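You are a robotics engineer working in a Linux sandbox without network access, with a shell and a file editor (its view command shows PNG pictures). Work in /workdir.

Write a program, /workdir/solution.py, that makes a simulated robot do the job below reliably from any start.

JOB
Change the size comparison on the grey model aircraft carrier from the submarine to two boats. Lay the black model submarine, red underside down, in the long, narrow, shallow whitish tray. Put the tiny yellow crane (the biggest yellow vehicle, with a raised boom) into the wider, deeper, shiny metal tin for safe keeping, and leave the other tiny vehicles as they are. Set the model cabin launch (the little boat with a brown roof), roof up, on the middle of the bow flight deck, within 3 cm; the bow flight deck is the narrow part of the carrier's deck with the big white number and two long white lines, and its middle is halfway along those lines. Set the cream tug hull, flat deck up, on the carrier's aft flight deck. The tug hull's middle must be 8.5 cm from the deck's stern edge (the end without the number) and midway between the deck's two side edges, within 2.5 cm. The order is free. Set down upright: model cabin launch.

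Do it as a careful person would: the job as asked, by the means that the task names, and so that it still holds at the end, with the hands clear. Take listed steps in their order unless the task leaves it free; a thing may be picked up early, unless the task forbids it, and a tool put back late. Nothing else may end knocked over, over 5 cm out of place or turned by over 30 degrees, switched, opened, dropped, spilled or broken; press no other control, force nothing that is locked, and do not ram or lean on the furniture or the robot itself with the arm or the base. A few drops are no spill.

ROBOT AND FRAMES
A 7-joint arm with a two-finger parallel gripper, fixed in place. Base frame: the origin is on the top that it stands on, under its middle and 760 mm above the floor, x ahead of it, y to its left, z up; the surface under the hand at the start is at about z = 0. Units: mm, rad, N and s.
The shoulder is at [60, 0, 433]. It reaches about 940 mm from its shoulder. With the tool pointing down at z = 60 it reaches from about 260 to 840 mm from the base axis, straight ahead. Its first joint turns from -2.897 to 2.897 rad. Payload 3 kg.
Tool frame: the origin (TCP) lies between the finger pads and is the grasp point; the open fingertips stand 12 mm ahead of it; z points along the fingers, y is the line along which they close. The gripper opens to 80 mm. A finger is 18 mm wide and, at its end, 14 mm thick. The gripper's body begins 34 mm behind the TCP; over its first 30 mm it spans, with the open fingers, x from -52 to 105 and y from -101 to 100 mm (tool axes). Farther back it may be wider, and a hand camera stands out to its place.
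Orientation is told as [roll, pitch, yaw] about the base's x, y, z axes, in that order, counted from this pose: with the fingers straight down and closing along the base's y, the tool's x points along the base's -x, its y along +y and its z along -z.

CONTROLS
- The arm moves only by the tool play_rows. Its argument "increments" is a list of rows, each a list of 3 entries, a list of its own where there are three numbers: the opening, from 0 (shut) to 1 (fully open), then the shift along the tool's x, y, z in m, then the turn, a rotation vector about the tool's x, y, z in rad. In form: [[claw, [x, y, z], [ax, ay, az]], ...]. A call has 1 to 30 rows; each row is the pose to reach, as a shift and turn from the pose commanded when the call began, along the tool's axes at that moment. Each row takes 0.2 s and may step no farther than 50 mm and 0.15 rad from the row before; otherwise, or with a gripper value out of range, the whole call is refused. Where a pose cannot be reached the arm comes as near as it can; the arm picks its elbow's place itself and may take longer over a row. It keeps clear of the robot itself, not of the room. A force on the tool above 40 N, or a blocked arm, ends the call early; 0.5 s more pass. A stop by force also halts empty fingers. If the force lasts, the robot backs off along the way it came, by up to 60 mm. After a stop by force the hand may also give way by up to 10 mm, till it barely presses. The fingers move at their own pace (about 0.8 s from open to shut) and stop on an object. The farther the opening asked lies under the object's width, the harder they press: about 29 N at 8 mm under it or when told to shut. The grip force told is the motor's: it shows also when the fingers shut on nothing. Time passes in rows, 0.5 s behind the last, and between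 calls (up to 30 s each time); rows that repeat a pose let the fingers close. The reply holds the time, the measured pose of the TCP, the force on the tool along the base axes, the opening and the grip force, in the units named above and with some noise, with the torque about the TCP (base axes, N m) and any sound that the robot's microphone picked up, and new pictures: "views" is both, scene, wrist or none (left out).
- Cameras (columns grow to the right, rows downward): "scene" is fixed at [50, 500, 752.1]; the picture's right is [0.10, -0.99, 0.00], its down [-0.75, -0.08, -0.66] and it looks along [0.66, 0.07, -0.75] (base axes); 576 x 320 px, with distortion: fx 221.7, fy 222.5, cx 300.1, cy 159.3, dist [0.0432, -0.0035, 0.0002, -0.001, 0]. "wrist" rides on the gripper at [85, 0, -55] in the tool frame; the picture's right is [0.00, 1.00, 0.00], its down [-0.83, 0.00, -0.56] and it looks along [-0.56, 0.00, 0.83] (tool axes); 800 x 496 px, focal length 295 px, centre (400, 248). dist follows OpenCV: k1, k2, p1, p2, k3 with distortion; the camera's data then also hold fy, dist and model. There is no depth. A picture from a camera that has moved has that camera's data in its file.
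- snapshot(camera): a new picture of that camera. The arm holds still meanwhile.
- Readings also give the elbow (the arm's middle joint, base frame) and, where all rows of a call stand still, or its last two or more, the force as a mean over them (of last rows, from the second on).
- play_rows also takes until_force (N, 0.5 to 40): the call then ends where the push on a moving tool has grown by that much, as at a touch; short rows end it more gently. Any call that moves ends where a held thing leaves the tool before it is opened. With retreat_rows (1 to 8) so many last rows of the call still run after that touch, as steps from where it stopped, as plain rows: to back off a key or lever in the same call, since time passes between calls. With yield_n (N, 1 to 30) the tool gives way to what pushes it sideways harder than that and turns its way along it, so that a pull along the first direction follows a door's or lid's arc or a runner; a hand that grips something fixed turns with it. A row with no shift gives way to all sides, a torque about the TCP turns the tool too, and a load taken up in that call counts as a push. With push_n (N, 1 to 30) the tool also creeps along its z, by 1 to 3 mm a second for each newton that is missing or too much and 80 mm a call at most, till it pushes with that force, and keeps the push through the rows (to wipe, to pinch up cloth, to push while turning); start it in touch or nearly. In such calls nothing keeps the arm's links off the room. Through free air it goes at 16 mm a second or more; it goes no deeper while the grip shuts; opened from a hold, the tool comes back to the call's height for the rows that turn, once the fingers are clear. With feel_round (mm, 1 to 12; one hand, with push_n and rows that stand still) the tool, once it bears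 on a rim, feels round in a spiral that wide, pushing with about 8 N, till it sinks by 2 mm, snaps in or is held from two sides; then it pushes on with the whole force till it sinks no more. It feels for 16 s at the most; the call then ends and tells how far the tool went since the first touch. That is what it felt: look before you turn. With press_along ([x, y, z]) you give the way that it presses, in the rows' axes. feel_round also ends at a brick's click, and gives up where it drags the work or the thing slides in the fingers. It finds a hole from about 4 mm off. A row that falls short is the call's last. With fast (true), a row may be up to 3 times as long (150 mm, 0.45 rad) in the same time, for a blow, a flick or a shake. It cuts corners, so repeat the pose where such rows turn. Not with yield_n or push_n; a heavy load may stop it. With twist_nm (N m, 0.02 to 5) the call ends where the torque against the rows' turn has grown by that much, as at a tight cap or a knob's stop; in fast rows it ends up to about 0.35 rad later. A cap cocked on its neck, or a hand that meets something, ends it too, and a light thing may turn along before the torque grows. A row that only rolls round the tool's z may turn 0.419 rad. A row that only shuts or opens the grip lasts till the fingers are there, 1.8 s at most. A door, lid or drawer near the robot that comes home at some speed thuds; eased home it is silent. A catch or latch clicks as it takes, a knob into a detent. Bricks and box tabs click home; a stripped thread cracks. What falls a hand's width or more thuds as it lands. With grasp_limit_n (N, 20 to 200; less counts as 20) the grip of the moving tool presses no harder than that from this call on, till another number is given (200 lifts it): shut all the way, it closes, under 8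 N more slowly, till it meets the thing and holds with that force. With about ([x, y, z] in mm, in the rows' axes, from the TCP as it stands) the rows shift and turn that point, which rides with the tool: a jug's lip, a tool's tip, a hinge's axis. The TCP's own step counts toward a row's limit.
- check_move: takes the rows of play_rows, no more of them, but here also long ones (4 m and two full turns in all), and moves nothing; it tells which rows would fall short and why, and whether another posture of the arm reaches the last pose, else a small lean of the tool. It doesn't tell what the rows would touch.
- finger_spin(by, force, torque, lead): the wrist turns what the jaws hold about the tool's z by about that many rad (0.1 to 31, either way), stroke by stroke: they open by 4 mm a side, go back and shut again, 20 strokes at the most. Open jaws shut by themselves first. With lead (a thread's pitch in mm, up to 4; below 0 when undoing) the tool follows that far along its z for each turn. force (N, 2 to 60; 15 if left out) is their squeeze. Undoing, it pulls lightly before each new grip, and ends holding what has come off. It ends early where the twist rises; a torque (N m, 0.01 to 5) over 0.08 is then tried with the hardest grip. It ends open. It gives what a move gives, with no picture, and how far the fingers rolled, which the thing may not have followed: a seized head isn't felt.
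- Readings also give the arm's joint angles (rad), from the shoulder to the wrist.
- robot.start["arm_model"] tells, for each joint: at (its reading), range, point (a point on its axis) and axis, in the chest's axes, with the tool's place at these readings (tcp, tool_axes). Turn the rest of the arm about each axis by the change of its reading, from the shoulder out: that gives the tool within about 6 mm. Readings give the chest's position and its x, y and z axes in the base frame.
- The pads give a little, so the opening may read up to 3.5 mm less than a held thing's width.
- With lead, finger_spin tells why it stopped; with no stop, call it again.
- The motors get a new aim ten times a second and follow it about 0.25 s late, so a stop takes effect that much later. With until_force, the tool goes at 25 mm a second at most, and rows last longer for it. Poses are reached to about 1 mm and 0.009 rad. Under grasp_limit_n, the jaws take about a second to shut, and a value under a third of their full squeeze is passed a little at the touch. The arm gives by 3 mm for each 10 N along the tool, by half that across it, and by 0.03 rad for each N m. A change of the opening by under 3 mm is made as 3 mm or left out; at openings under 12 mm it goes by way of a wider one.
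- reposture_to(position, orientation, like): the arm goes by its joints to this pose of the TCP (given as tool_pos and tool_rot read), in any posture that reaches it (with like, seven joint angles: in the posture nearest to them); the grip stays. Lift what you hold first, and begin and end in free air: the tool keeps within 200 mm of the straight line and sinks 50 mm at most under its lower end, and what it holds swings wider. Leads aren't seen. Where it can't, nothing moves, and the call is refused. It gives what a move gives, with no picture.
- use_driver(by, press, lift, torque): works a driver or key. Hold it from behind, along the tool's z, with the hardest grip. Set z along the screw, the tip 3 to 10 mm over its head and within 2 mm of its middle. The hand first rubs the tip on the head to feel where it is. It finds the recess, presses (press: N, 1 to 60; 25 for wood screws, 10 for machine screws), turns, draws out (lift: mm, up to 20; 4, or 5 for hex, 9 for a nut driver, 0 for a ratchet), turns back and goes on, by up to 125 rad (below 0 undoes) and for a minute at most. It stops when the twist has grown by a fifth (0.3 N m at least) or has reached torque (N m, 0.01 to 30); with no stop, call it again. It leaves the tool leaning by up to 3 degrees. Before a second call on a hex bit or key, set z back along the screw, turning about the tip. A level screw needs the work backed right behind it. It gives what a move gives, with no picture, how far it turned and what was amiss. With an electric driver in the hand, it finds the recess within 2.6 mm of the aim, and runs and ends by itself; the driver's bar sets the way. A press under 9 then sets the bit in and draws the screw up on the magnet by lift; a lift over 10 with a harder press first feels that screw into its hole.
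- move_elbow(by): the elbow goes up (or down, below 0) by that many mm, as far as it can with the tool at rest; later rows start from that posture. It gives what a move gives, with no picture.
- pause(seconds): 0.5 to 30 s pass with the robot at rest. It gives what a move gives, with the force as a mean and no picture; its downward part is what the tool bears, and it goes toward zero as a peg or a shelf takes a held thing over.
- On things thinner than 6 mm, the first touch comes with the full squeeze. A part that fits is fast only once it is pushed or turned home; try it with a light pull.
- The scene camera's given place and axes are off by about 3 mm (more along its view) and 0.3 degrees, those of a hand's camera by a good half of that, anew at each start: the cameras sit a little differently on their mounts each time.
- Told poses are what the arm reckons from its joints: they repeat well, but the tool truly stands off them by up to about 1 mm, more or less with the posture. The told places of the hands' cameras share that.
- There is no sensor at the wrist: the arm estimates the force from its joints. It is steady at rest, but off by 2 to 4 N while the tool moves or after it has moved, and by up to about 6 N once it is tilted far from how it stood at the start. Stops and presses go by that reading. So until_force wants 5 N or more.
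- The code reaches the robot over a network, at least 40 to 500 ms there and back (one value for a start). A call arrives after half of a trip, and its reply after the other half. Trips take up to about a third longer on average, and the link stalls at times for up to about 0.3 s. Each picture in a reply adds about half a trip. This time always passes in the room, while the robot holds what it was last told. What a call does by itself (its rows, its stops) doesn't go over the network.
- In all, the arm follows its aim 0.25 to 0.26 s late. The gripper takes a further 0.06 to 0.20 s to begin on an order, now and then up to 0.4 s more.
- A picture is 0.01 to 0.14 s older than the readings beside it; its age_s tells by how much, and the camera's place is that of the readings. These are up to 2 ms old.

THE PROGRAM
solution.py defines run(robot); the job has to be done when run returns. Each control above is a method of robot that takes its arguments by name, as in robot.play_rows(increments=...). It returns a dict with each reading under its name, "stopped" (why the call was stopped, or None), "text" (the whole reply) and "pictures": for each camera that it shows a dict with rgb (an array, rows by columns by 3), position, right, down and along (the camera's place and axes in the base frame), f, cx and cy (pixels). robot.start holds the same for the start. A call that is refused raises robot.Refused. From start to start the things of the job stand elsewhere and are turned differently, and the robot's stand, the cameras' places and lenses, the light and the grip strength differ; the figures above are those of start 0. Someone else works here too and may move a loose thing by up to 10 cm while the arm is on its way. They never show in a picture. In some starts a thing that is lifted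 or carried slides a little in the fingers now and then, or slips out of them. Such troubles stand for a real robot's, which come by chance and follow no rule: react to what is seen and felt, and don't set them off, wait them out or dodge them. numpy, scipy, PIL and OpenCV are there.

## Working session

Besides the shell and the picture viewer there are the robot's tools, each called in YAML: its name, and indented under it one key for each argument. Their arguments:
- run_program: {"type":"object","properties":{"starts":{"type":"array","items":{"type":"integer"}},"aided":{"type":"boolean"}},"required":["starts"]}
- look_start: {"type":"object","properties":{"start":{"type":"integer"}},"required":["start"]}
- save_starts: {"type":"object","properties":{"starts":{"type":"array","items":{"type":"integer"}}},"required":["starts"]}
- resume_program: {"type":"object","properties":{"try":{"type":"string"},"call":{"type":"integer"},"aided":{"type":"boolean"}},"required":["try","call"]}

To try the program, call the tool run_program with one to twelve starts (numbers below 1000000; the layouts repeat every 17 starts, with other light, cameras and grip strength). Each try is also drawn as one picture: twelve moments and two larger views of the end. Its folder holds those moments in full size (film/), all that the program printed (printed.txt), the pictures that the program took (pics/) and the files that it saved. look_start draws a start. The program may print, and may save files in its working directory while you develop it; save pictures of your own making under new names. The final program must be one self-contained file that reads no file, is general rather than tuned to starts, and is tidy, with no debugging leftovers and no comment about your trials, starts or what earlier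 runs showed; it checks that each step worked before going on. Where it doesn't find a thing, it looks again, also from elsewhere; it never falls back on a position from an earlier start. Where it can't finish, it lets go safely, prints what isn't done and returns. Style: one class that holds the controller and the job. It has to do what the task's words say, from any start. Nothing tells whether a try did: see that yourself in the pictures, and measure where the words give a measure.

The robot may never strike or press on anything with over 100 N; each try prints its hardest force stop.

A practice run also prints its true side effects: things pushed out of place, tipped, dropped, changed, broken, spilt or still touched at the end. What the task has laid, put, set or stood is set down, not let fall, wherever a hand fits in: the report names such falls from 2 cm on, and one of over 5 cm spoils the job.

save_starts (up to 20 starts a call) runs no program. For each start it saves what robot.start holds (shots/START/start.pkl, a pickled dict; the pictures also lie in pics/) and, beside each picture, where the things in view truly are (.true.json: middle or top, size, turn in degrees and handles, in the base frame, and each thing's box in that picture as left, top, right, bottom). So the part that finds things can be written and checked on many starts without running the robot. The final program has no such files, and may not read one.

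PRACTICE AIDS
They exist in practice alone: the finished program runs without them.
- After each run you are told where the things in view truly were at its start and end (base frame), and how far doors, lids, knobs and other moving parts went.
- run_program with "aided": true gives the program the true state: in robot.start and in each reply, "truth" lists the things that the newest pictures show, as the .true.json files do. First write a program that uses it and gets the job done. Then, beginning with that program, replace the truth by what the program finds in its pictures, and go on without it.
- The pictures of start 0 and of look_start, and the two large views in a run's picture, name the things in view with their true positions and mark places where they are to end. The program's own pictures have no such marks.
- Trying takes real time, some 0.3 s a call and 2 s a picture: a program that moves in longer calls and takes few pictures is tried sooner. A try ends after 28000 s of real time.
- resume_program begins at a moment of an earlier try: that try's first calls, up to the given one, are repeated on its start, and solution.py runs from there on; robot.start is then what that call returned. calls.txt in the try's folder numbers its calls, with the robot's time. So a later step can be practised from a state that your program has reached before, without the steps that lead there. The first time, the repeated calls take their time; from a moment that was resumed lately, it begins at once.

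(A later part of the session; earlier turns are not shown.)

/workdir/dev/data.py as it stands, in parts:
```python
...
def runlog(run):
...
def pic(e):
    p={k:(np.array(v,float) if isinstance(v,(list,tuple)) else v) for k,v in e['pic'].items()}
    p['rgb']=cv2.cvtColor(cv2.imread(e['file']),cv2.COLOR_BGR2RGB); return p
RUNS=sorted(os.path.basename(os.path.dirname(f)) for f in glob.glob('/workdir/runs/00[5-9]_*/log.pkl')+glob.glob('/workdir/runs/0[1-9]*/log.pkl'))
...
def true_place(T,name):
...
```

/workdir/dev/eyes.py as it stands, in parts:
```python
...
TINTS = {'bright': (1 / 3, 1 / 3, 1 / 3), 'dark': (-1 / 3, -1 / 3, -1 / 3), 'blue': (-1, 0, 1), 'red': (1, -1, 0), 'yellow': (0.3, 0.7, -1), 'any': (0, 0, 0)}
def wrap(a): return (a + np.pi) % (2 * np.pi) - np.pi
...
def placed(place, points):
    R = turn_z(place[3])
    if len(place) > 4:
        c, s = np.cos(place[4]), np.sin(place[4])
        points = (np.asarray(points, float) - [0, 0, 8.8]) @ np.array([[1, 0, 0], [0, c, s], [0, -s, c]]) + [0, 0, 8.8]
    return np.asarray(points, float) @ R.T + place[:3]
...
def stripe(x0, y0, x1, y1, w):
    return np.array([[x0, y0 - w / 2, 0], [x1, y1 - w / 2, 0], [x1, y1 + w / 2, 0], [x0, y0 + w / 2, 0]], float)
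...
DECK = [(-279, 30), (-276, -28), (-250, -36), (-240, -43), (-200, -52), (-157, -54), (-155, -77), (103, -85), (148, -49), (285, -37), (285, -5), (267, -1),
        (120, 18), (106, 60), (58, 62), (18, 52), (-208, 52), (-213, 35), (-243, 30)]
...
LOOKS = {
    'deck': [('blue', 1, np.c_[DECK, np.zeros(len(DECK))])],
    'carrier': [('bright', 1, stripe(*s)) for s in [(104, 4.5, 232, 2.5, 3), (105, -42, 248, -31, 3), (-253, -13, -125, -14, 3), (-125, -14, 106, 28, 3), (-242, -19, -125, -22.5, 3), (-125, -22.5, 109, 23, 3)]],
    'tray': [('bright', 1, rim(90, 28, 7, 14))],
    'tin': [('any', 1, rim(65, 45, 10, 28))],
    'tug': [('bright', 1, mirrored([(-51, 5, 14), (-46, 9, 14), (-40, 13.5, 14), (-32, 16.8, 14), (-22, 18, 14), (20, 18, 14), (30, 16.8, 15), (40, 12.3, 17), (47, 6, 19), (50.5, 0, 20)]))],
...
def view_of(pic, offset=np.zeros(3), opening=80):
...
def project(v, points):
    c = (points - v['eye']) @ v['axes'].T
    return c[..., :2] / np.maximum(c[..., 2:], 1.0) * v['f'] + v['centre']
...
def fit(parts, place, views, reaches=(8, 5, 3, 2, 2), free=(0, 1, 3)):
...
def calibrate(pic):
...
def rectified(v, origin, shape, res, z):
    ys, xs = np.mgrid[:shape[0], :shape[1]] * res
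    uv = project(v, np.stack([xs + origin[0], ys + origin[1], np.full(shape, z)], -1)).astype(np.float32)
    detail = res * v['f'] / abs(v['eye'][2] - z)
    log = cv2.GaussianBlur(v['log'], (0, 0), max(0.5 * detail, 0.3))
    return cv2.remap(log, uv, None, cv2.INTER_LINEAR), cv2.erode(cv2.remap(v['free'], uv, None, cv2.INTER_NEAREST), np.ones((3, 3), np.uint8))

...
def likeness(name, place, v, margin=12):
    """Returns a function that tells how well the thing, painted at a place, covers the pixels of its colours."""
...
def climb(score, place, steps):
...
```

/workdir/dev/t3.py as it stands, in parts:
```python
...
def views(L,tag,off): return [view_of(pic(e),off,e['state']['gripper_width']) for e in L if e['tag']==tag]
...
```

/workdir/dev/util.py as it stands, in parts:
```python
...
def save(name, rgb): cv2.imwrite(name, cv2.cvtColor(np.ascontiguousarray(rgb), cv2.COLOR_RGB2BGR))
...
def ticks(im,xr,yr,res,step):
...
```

View /tmp/a.png

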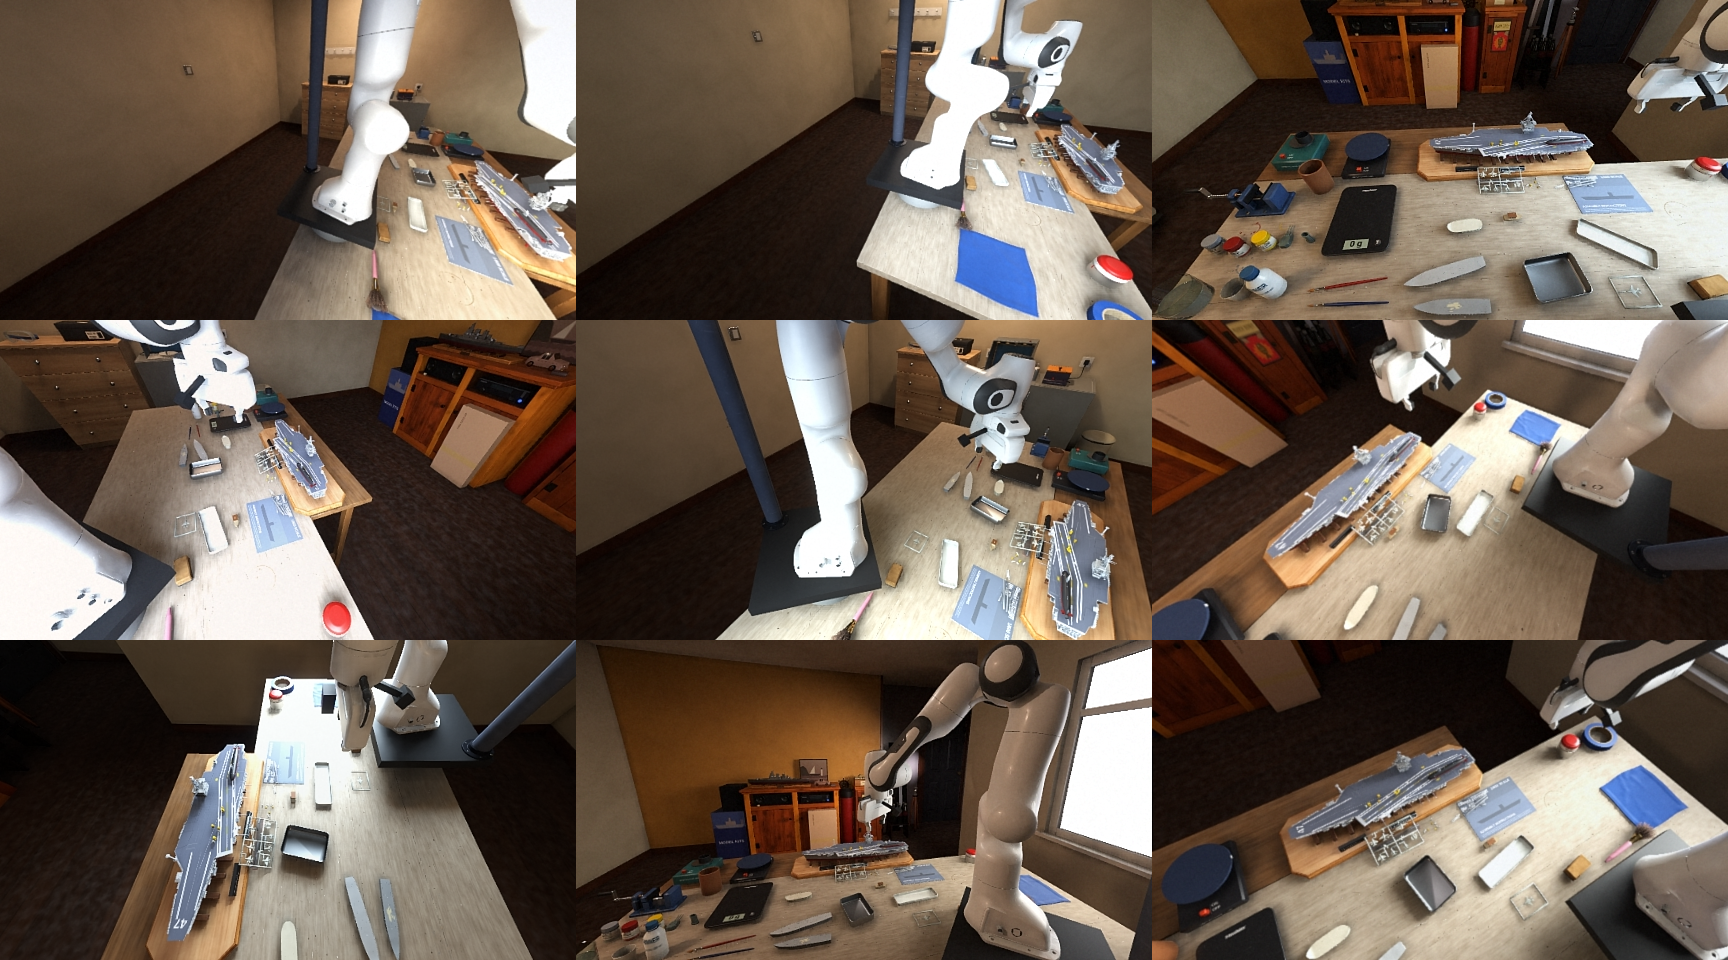

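```bash
cd /workdir/dev; cat > t5.py <<'EOF'
from t3 import *
from util import ticks
res=0.36; xr=(-288,292); yr=(-95,75)
X,Y=np.meshgrid(np.arange(xr[0],xr[1],res),np.arange(yr[1],yr[0],-res)); P=np.stack([X,Y,0*X],-1)
st=[]
for run in RUNS[12:]:
    L=runlog(run); off,q=calibrate(pic(L[1]))
    for e in L:
        if e['tag'] in ('end_carrier','look_carrier','look_tin'):
            if e['tag']=='look_tin': continue
            v=view_of(pic(e),off,e['state']['gripper_width']); t=true_place(e['truth'],'carrier')
            p,sc,_=fit(LOOKS['carrier'],t,[v],(3,2,2))
            p=np.r_[placed(p,[1.2,-0.9,0]),p[3]]
            uv=project(v,placed(p,P)).astype(np.float32)
            im=cv2.remap(v['rgb'],uv,None,cv2.INTER_CUBIC).astype(np.float16); fr=cv2.remap(v['free'],uv,None,cv2.INTER_NEAREST)
            im[fr==0]=np.nan; st.append(im)
M=np.nan_to_num(np.nanmedian(np.array(st[:24],np.float32),0)).astype(np.uint8)
save('/tmp/deck.png',M)
im=ticks(M,xr,yr,res,20)
for x,y in DECK: cv2.circle(im,(int((x-xr[0])/res),int((yr[1]-y)/res)),3,(255,0,0),1)
for _,_,s in LOOKS['carrier']:
    for x,y,_ in s: cv2.circle(im,(int((x-xr[0])/res),int((yr[1]-y)/res)),2,(0,255,0),-1)
save('/tmp/a.png',im)
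g=M.astype(float).mean(2)
for x in (-245,-200,-160,-130,-110,-50,-35,20,55,95,110,150,200,228,245):
    u=int((x-xr[0])/res); col=g[:,u-3:u+4].mean(1); b=(M[:,u-3:u+4,2].astype(float)-M[:,u-3:u+4,0]).mean(1)
    on=col>175; d=np.diff(on.astype(int)); a=np.nonzero(d==1)[0]; e=np.nonzero(d==-1)[0]
    print(x,[(round(float(yr[1]-(i+j+1)/2*res),1),round(float((j-i)*res),1)) for i in a for j in e[e>i][:1] if j-i>3])
EOF
python3 t5.py 2>&1 | grep -v -i warn
```

```text
  M=np.nan_to_num(np.nanmedian(np.array(st[:24],np.float32),0)).astype(np.uint8)
-245 [(28.4, 1.4), (7.5, 1.4), (-0.2, 4.7), (-8.5, 10.4), (-39.3, 2.2)]
-200 [(62.2, 20.2), (17.6, 1.4), (-15.2, 10.8), (-47.0, 4.7), (-68.6, 22.7), (-84.7, 7.2)]
-160 [(62.2, 19.4), (0.8, 3.2), (-12.7, 4.3), (-20.8, 2.5)]
-130 [(64.0, 14.4), (-13.0, 2.9), (-21.7, 2.9)]
-110 [(64.7, 13.7), (28.6, 3.2), (22.3, 2.9), (4.4, 2.5), (-10.3, 3.2), (-18.4, 3.6)]
-50 [(57.9, 1.4), (44.6, 2.9), (38.3, 3.2), (32.2, 3.2), (16.1, 3.6), (0.7, 3.6), (-6.7, 4.0)]
-35 [(42.1, 5.8), (34.3, 4.0), (19.0, 1.4), (3.4, 4.0), (-3.8, 4.0)]
20 [(51.1, 6.5), (43.7, 3.2), (30.0, 3.2), (13.6, 3.6), (6.8, 3.6)]
55 [(60.1, 13.0), (49.4, 3.2), (37.2, 2.5), (20.1, 3.6), (13.6, 2.2)]
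95 [(56.6, 4.0), (27.3, 3.6), (21.2, 3.6)]
110 [(33.2, 21.2), (5.3, 3.6), (-40.6, 4.0)]
150 [(18.5, 4.7), (4.6, 3.6), (-37.3, 4.0), (-57.3, 5.0)]
200 [(3.7, 4.0), (-33.5, 3.6)]
228 [(3.4, 4.0), (-31.4, 3.6)]
245 [(-30.1, 3.2)]
```

View /tmp/a.png

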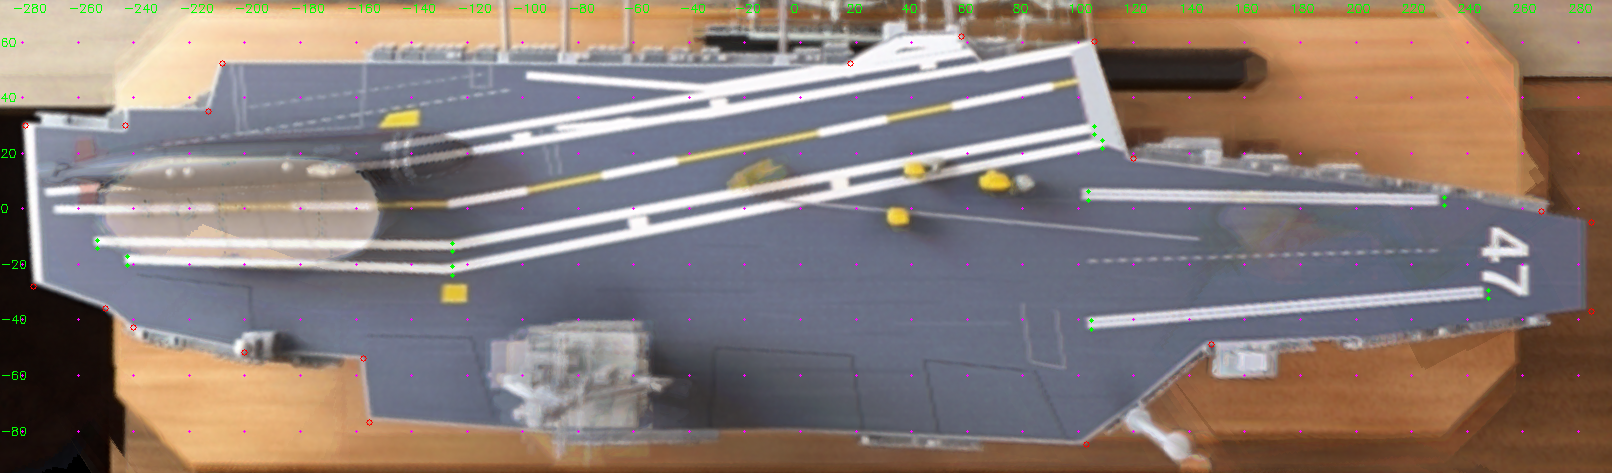

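```bash
cd /workdir/dev; python3 - <<'EOF'
s=open('eyes.py').read()
a=s.index("    'carrier': [("); b=s.index("    'tray': [(")
s=s[:a]+"""    'carrier': [('bright', 1, stripe(*s)) for s in [(102, 5.4, 229, 3.3, 3.8), (104, -41, 245, -30.1, 3.8), (-253, -12.2, -125, -13, 3.2), (-125, -13, 104, 28.9, 3.4),
        (-242, -18.7, -125, -21.7, 3.2), (-125, -21.3, 107, 23.5, 3.4), (-268, 0, -126, 1.3, 3), (-126, 1.3, 100, 46, 3), (-118, 21, 55, 49.4, 3.2), (-122, 26.6, -50, 38.3, 3.2), (-98, 48, -45, 44.3, 3)]]
        + [('bright', 1, np.array([[-279, 30, 0], [-276.5, -27, 0], [-273.5, -27, 0], [-276, 30, 0.]]))],
"""+s[b:]
open('eyes.py','w').write(s)
EOF
cat > t6.py <<'EOF'
from t3 import *
def crane_score(place,views):
    fs=[likeness('crane',place,v) for v in views]
    def total(p):
        r=np.array([f(p) for f in fs]); return r[:,0].sum()/len(fs)
    return total,fs
STEPS=[np.array(s,float) for s in ([2,0,0,0],[0,2,0,0],[0,0,0,.3])]
def crane_find(views,z,centre,radius):
    v=views[0]; low=centre[:2]-radius; res=.7; n=int(2*radius/res)
    log,free=rectified(v,low,(n,n),res,z+6); y=log@np.float32(TINTS['yellow']); r=log@np.float32(TINTS['red'])
    m=cv2.morphologyEx(((y>0.5)&(r<0.3*y)&(free>0)).astype(np.uint8),cv2.MORPH_OPEN,np.ones((5,5),np.uint8))
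    k,lab,st,cen=cv2.connectedComponentsWithStats(m); out=[]
    for i in range(1,k):
        xy=low+cen[i]*res
        if not 20<st[i,4]*res*res<600 or cv2.pointPolygonTest(np.float32(placed(car,np.c_[DECK,np.zeros(len(DECK))])[:,:2]),tuple(xy.tolist()),False)<0: continue
        f,fs=crane_score(np.r_[xy,z,0],views)
        starts=sorted((np.r_[xy,z,a] for a in np.arange(12)*np.pi/6),key=f)[-3:]
        p,s=max((climb(f,p,STEPS) for p in starts),key=lambda r:r[1])
        r_=np.array([g(p) for g in fs]); out.append((s,r_[:,0].sum()/r_[:,1].sum(),p))
    return sorted(out,key=lambda r:-r[0])
if 'crane' in sys.argv:
  for run in RUNS[4:]:
    L=runlog(run); off,q=calibrate(pic(L[1])); car=true_place(L[3]['truth'],'carrier'); print(run[9:],end=': ')
    for tags in (['look_carrier'],['look_carrier','survey'],['hover_crane'],['near_crane','hover_crane']):
        if not views(L,tags[0],off): continue
        V=[views(L,t,off)[-1 if t!='survey' else 1] for t in tags]; t=true_place([e for e in L if e['tag']==tags[0]][-1]['truth'],'crane')
        R=crane_find(V,82,t,130); s,ra,p=R[0]
        print('%d/%.2f e%.1f %d° (%d/%.2f)'%(s,ra,np.linalg.norm((p-t)[:2]),np.degrees(wrap(p[3]-t[3])),*(R[1][:2] if len(R)>1 else (0,0))),end=' | ')
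    print()
if 'roll' in sys.argv:
  for run in RUNS:
    L=runlog(run); off,q=calibrate(pic(L[1])); print(run[2]+run[9:],end=': ')
    for tag in ('look_carrier','hover_submarine','near_submarine','after_submarine','end_table','lost2_submarine'):
        es=[e for e in L if e['tag']==tag]
        if not es: continue
        e=es[-1]; v=view_of(pic(e),off,e['state']['gripper_width']); t=true_place(e['truth'],'submarine'); t[2]=82 if t[2]>40 else 4*(tag in('after_submarine','end_table'))
        p,sc,seen=fit(LOOKS['submarine'],t,[v]); f=likeness('submarine',p,v); A=np.arange(-130,131,4); S=np.array([f(np.r_[p,np.radians(a)]) for a in A]); k=S[:,0].argmax()
        print('%s %d/%d e%d p%d'%(tag[0],A[k],e['truth']['model submarine']['tilt'],sc*100,100*S[k,0]/max(S[k,1],1)),end=' | ')
    print()
EOF
python3 t6.py crane > /tmp/o1.txt & python3 t6.py roll > /tmp/o2.txt; wait; cat /tmp/o1.txt /tmp/o2.txt
```

```text
0: 117/0.91 e1.5 -5° (39/0.26) | 192/0.78 e0.5 -1° (91/0.40) | 93/0.78 e0.8 -5° (11/0.07) | 94/0.75 e0.8 -5° (87/0.75) | 
1: 74/0.61 e2.7 174° (-3/-0.02) | 38/0.19 e83.1 140° (37/0.63) | 85/0.72 e0.7 -1° (6/0.03) | 84/0.69 e0.2 -1° (76/0.69) | 
14: 109/0.84 e0.5 -5° (33/0.23) | 173/0.72 e0.4 -5° (84/0.35) | 76/0.64 e0.2 -1° (-17/-0.12) | 
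15: 110/0.86 e1.5 -5° (37/0.24) | 151/0.62 e0.7 -1° (81/0.35) | 86/0.72 e0.8 -1° (8/0.04) | 17/0.08 e84.5 84° (16/0.10) | 
2: 124/0.88 e0.8 -5° (35/0.22) | 234/0.82 e0.8 -5° (115/0.44) | 122/0.80 e1.3 0° (43/0.24) | 125/0.78 e1.3 0° (59/0.29) | 
3: 107/0.83 e0.6 -5° (32/0.21) | 163/0.58 e2.5 -5° (77/0.30) | 96/0.80 e0.7 -5° (10/0.05) | 93/0.78 e0.2 -5° (20/0.09) | 
5: 118/0.91 e1.8 -3° (37/0.25) | 177/0.68 e1.6 -3° (26/0.17) | 93/0.78 e1.4 -3° (12/0.07) | 94/0.78 e0.9 -3° (86/0.76) | 
8: 107/0.83 e1.4 -7° (27/0.19) | 135/0.53 e2.0 -3° (13/0.19) | 91/0.76 e1.9 -3° (10/0.16) | 90/0.74 e1.8 -3° (80/0.72) | 
14: 105/0.81 e0.5 -5° (37/0.24) | 164/0.73 e0.4 -5° (82/0.35) | 91/0.76 e0.1 -5° (10/0.05) | 90/0.74 e0.2 -5° (83/0.74) | 
15: 105/0.81 e1.4 -5° (31/0.21) | 121/0.62 e0.4 170° (66/0.31) | 86/0.72 e0.7 -1° (8/0.04) | 84/0.70 e0.3 -1° (17/0.08) | 
18: 105/0.80 e0.1 -5° (40/0.25) | 143/0.72 e0.1 -5° (65/0.31) | 93/0.76 e0.4 -5° (16/0.07) | 94/0.77 e0.3 -1° (25/0.11) | 
21: 125/0.90 e1.7 -5° (38/0.25) | 194/0.85 e2.1 -5° (88/0.38) | 101/0.83 e2.0 -5° (93/0.81) | 102/0.81 e1.9 -5° (92/0.80) | 
23: 92/0.75 e2.7 174° (23/0.16) | 103/0.46 e0.5 170° (67/0.26) | 78/0.65 e1.7 -1° (1/0.01) | 73/0.61 e1.6 -1° (15/0.07) | 
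24: 113/0.82 e1.1 -5° (38/0.25) | 159/0.68 e1.8 -1° (76/0.33) | 90/0.75 e0.4 -5° (14/0.07) | 84/0.74 e0.5 -1° (23/0.10) | 
26: 110/0.80 e0.7 -5° (32/0.21) | 176/0.66 e1.0 -5° (89/0.35) | 93/0.78 e0.5 -5° (9/0.05) | 87/0.79 e0.3 -1° (19/0.09) | 
27: 108/0.80 e1.0 -5° (27/0.18) | 134/0.51 e0.2 -5° (69/0.27) | 94/0.78 e1.5 -5° (6/0.03) | 95/0.78 e0.8 -5° (86/0.76) | 
28: 111/0.81 e0.8 -5° (43/0.28) | 144/0.64 e1.7 -9° (80/0.35) | 91/0.75 e2.0 -5° (21/0.34) | 96/0.74 e1.3 -5° (86/0.77) | 
29: 99/0.71 e0.6 -5° (33/0.22) | 145/0.64 e0.9 -5° (77/0.33) | 88/0.75 e0.4 -1° (11/0.05) | 89/0.74 e0.2 -1° (18/0.09) | 
30: 114/0.89 e0.3 -3° (49/0.32) | 161/0.60 e0.9 -3° (28/0.13) | 89/0.75 e0.3 -3° (19/0.38) | 20/0.09 e84.2 90° (17/0.11) | 
33: 118/0.84 e1.6 -5° (39/0.25) | 211/0.77 e1.9 -1° (115/0.43) | 90/0.77 e1.3 -1° (11/0.05) | 85/0.76 e1.1 -1° (22/0.13) | 
50: l 2/0 e81 p74 | h -2/0 e73 p86 | n 10/0 e77 p85 | e -122/111 e67 p49 | l -74/111 e25 p57 | 
51: l -2/0 e76 p52 | h -2/0 e73 p77 | n 10/0 e75 p73 | a -2/1 e77 p89 | e -2/1 e85 p80 | 
52: l -2/0 e79 p79 | h -2/0 e68 p86 | n -6/0 e67 p84 | a -130/1 e0 p0 | 
58: l -2/0 e77 p66 | h 2/0 e73 p82 | n -2/0 e68 p79 | l -102/111 e23 p55 | 
60: l -2/0 e79 p74 | h 22/19 e63 p70 | n 22/19 e61 p69 | a 14/15 e71 p77 | e -10/15 e79 p75 | 
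61: l -2/0 e76 p53 | h -2/0 e66 p83 | n -6/0 e58 p79 | a -2/4 e70 p86 | e 6/4 e84 p81 | 
614: l 2/0 e77 p64 | h -2/0 e64 p84 | n -6/0 e55 p85 | a 2/9 e69 p85 | e -6/9 e83 p80 | 
615: l 2/0 e77 p73 | h -2/45 e30 p67 | e -130/45 e0 p0 | 
62: l -2/0 e78 p80 | h 2/0 e67 p89 | n -6/0 e58 p86 | a -2/0 e70 p89 | e 10/0 e84 p73 | 
63: l -2/0 e76 p67 | h 2/0 e65 p86 | n -6/0 e60 p86 | a -2/2 e68 p89 | e -2/2 e82 p82 | 
65: l -2/0 e77 p62 | h -2/0 e68 p83 | n -6/0 e60 p84 | a -6/4 e73 p86 | e 6/4 e85 p77 | 
68: l -2/0 e76 p66 | h -2/0 e65 p85 | n -6/0 e58 p86 | a -2/2 e71 p82 | e 2/2 e83 p58 | 
714: l -2/0 e75 p66 | h -2/0 e64 p84 | n -6/0 e58 p85 | a 2/4 e71 p86 | e -6/4 e83 p80 | 
715: l 2/0 e78 p74 | h -2/0 e68 p86 | n -6/0 e58 p86 | a -2/2 e70 p88 | e 2/2 e82 p84 | 
718: l 2/0 e71 p69 | h 2/0 e64 p84 | n -2/0 e56 p84 | a -2/3 e71 p84 | e 2/3 e81 p86 | 
721: l -6/0 e74 p83 | h -2/0 e67 p89 | n -6/0 e58 p85 | a -2/3 e70 p88 | e 6/3 e80 p68 | 
723: l 2/0 e78 p72 | h -2/0 e65 p83 | n -6/0 e58 p84 | a -2/8 e71 p85 | e 2/8 e81 p86 | 
724: l -2/0 e78 p73 | h -2/0 e67 p82 | n -2/0 e58 p83 | a -2/4 e72 p85 | e -6/4 e82 p89 | 
726: l -2/0 e77 p76 | h -2/0 e68 p89 | n -6/0 e56 p85 | a -2/5 e70 p90 | e -6/5 e83 p86 | 
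727: l -2/0 e75 p78 | h -2/0 e67 p89 | n -6/0 e56 p86 | a -2/3 e72 p88 | e -2/3 e82 p84 | 
728: l -2/0 e74 p76 | h 2/0 e65 p90 | n -2/0 e56 p84 | a 2/2 e71 p88 | e 2/2 e83 p85 | 
729: l -2/0 e72 p77 | h -2/0 e65 p86 | n -6/0 e56 p86 | a -2/0 e73 p86 | e 6/0 e79 p82 | 
730: l 2/0 e78 p76 | h -2/1 e68 p83 | n -2/1 e67 p79 | a -2/6 e72 p78 | e 6/6 e83 p80 | 
733: l -2/0 e75 p63 | h -2/0 e68 p80 | n -6/0 e59 p81 | a -2/3 e72 p85 | e 10/3 e86 p74 | 
```

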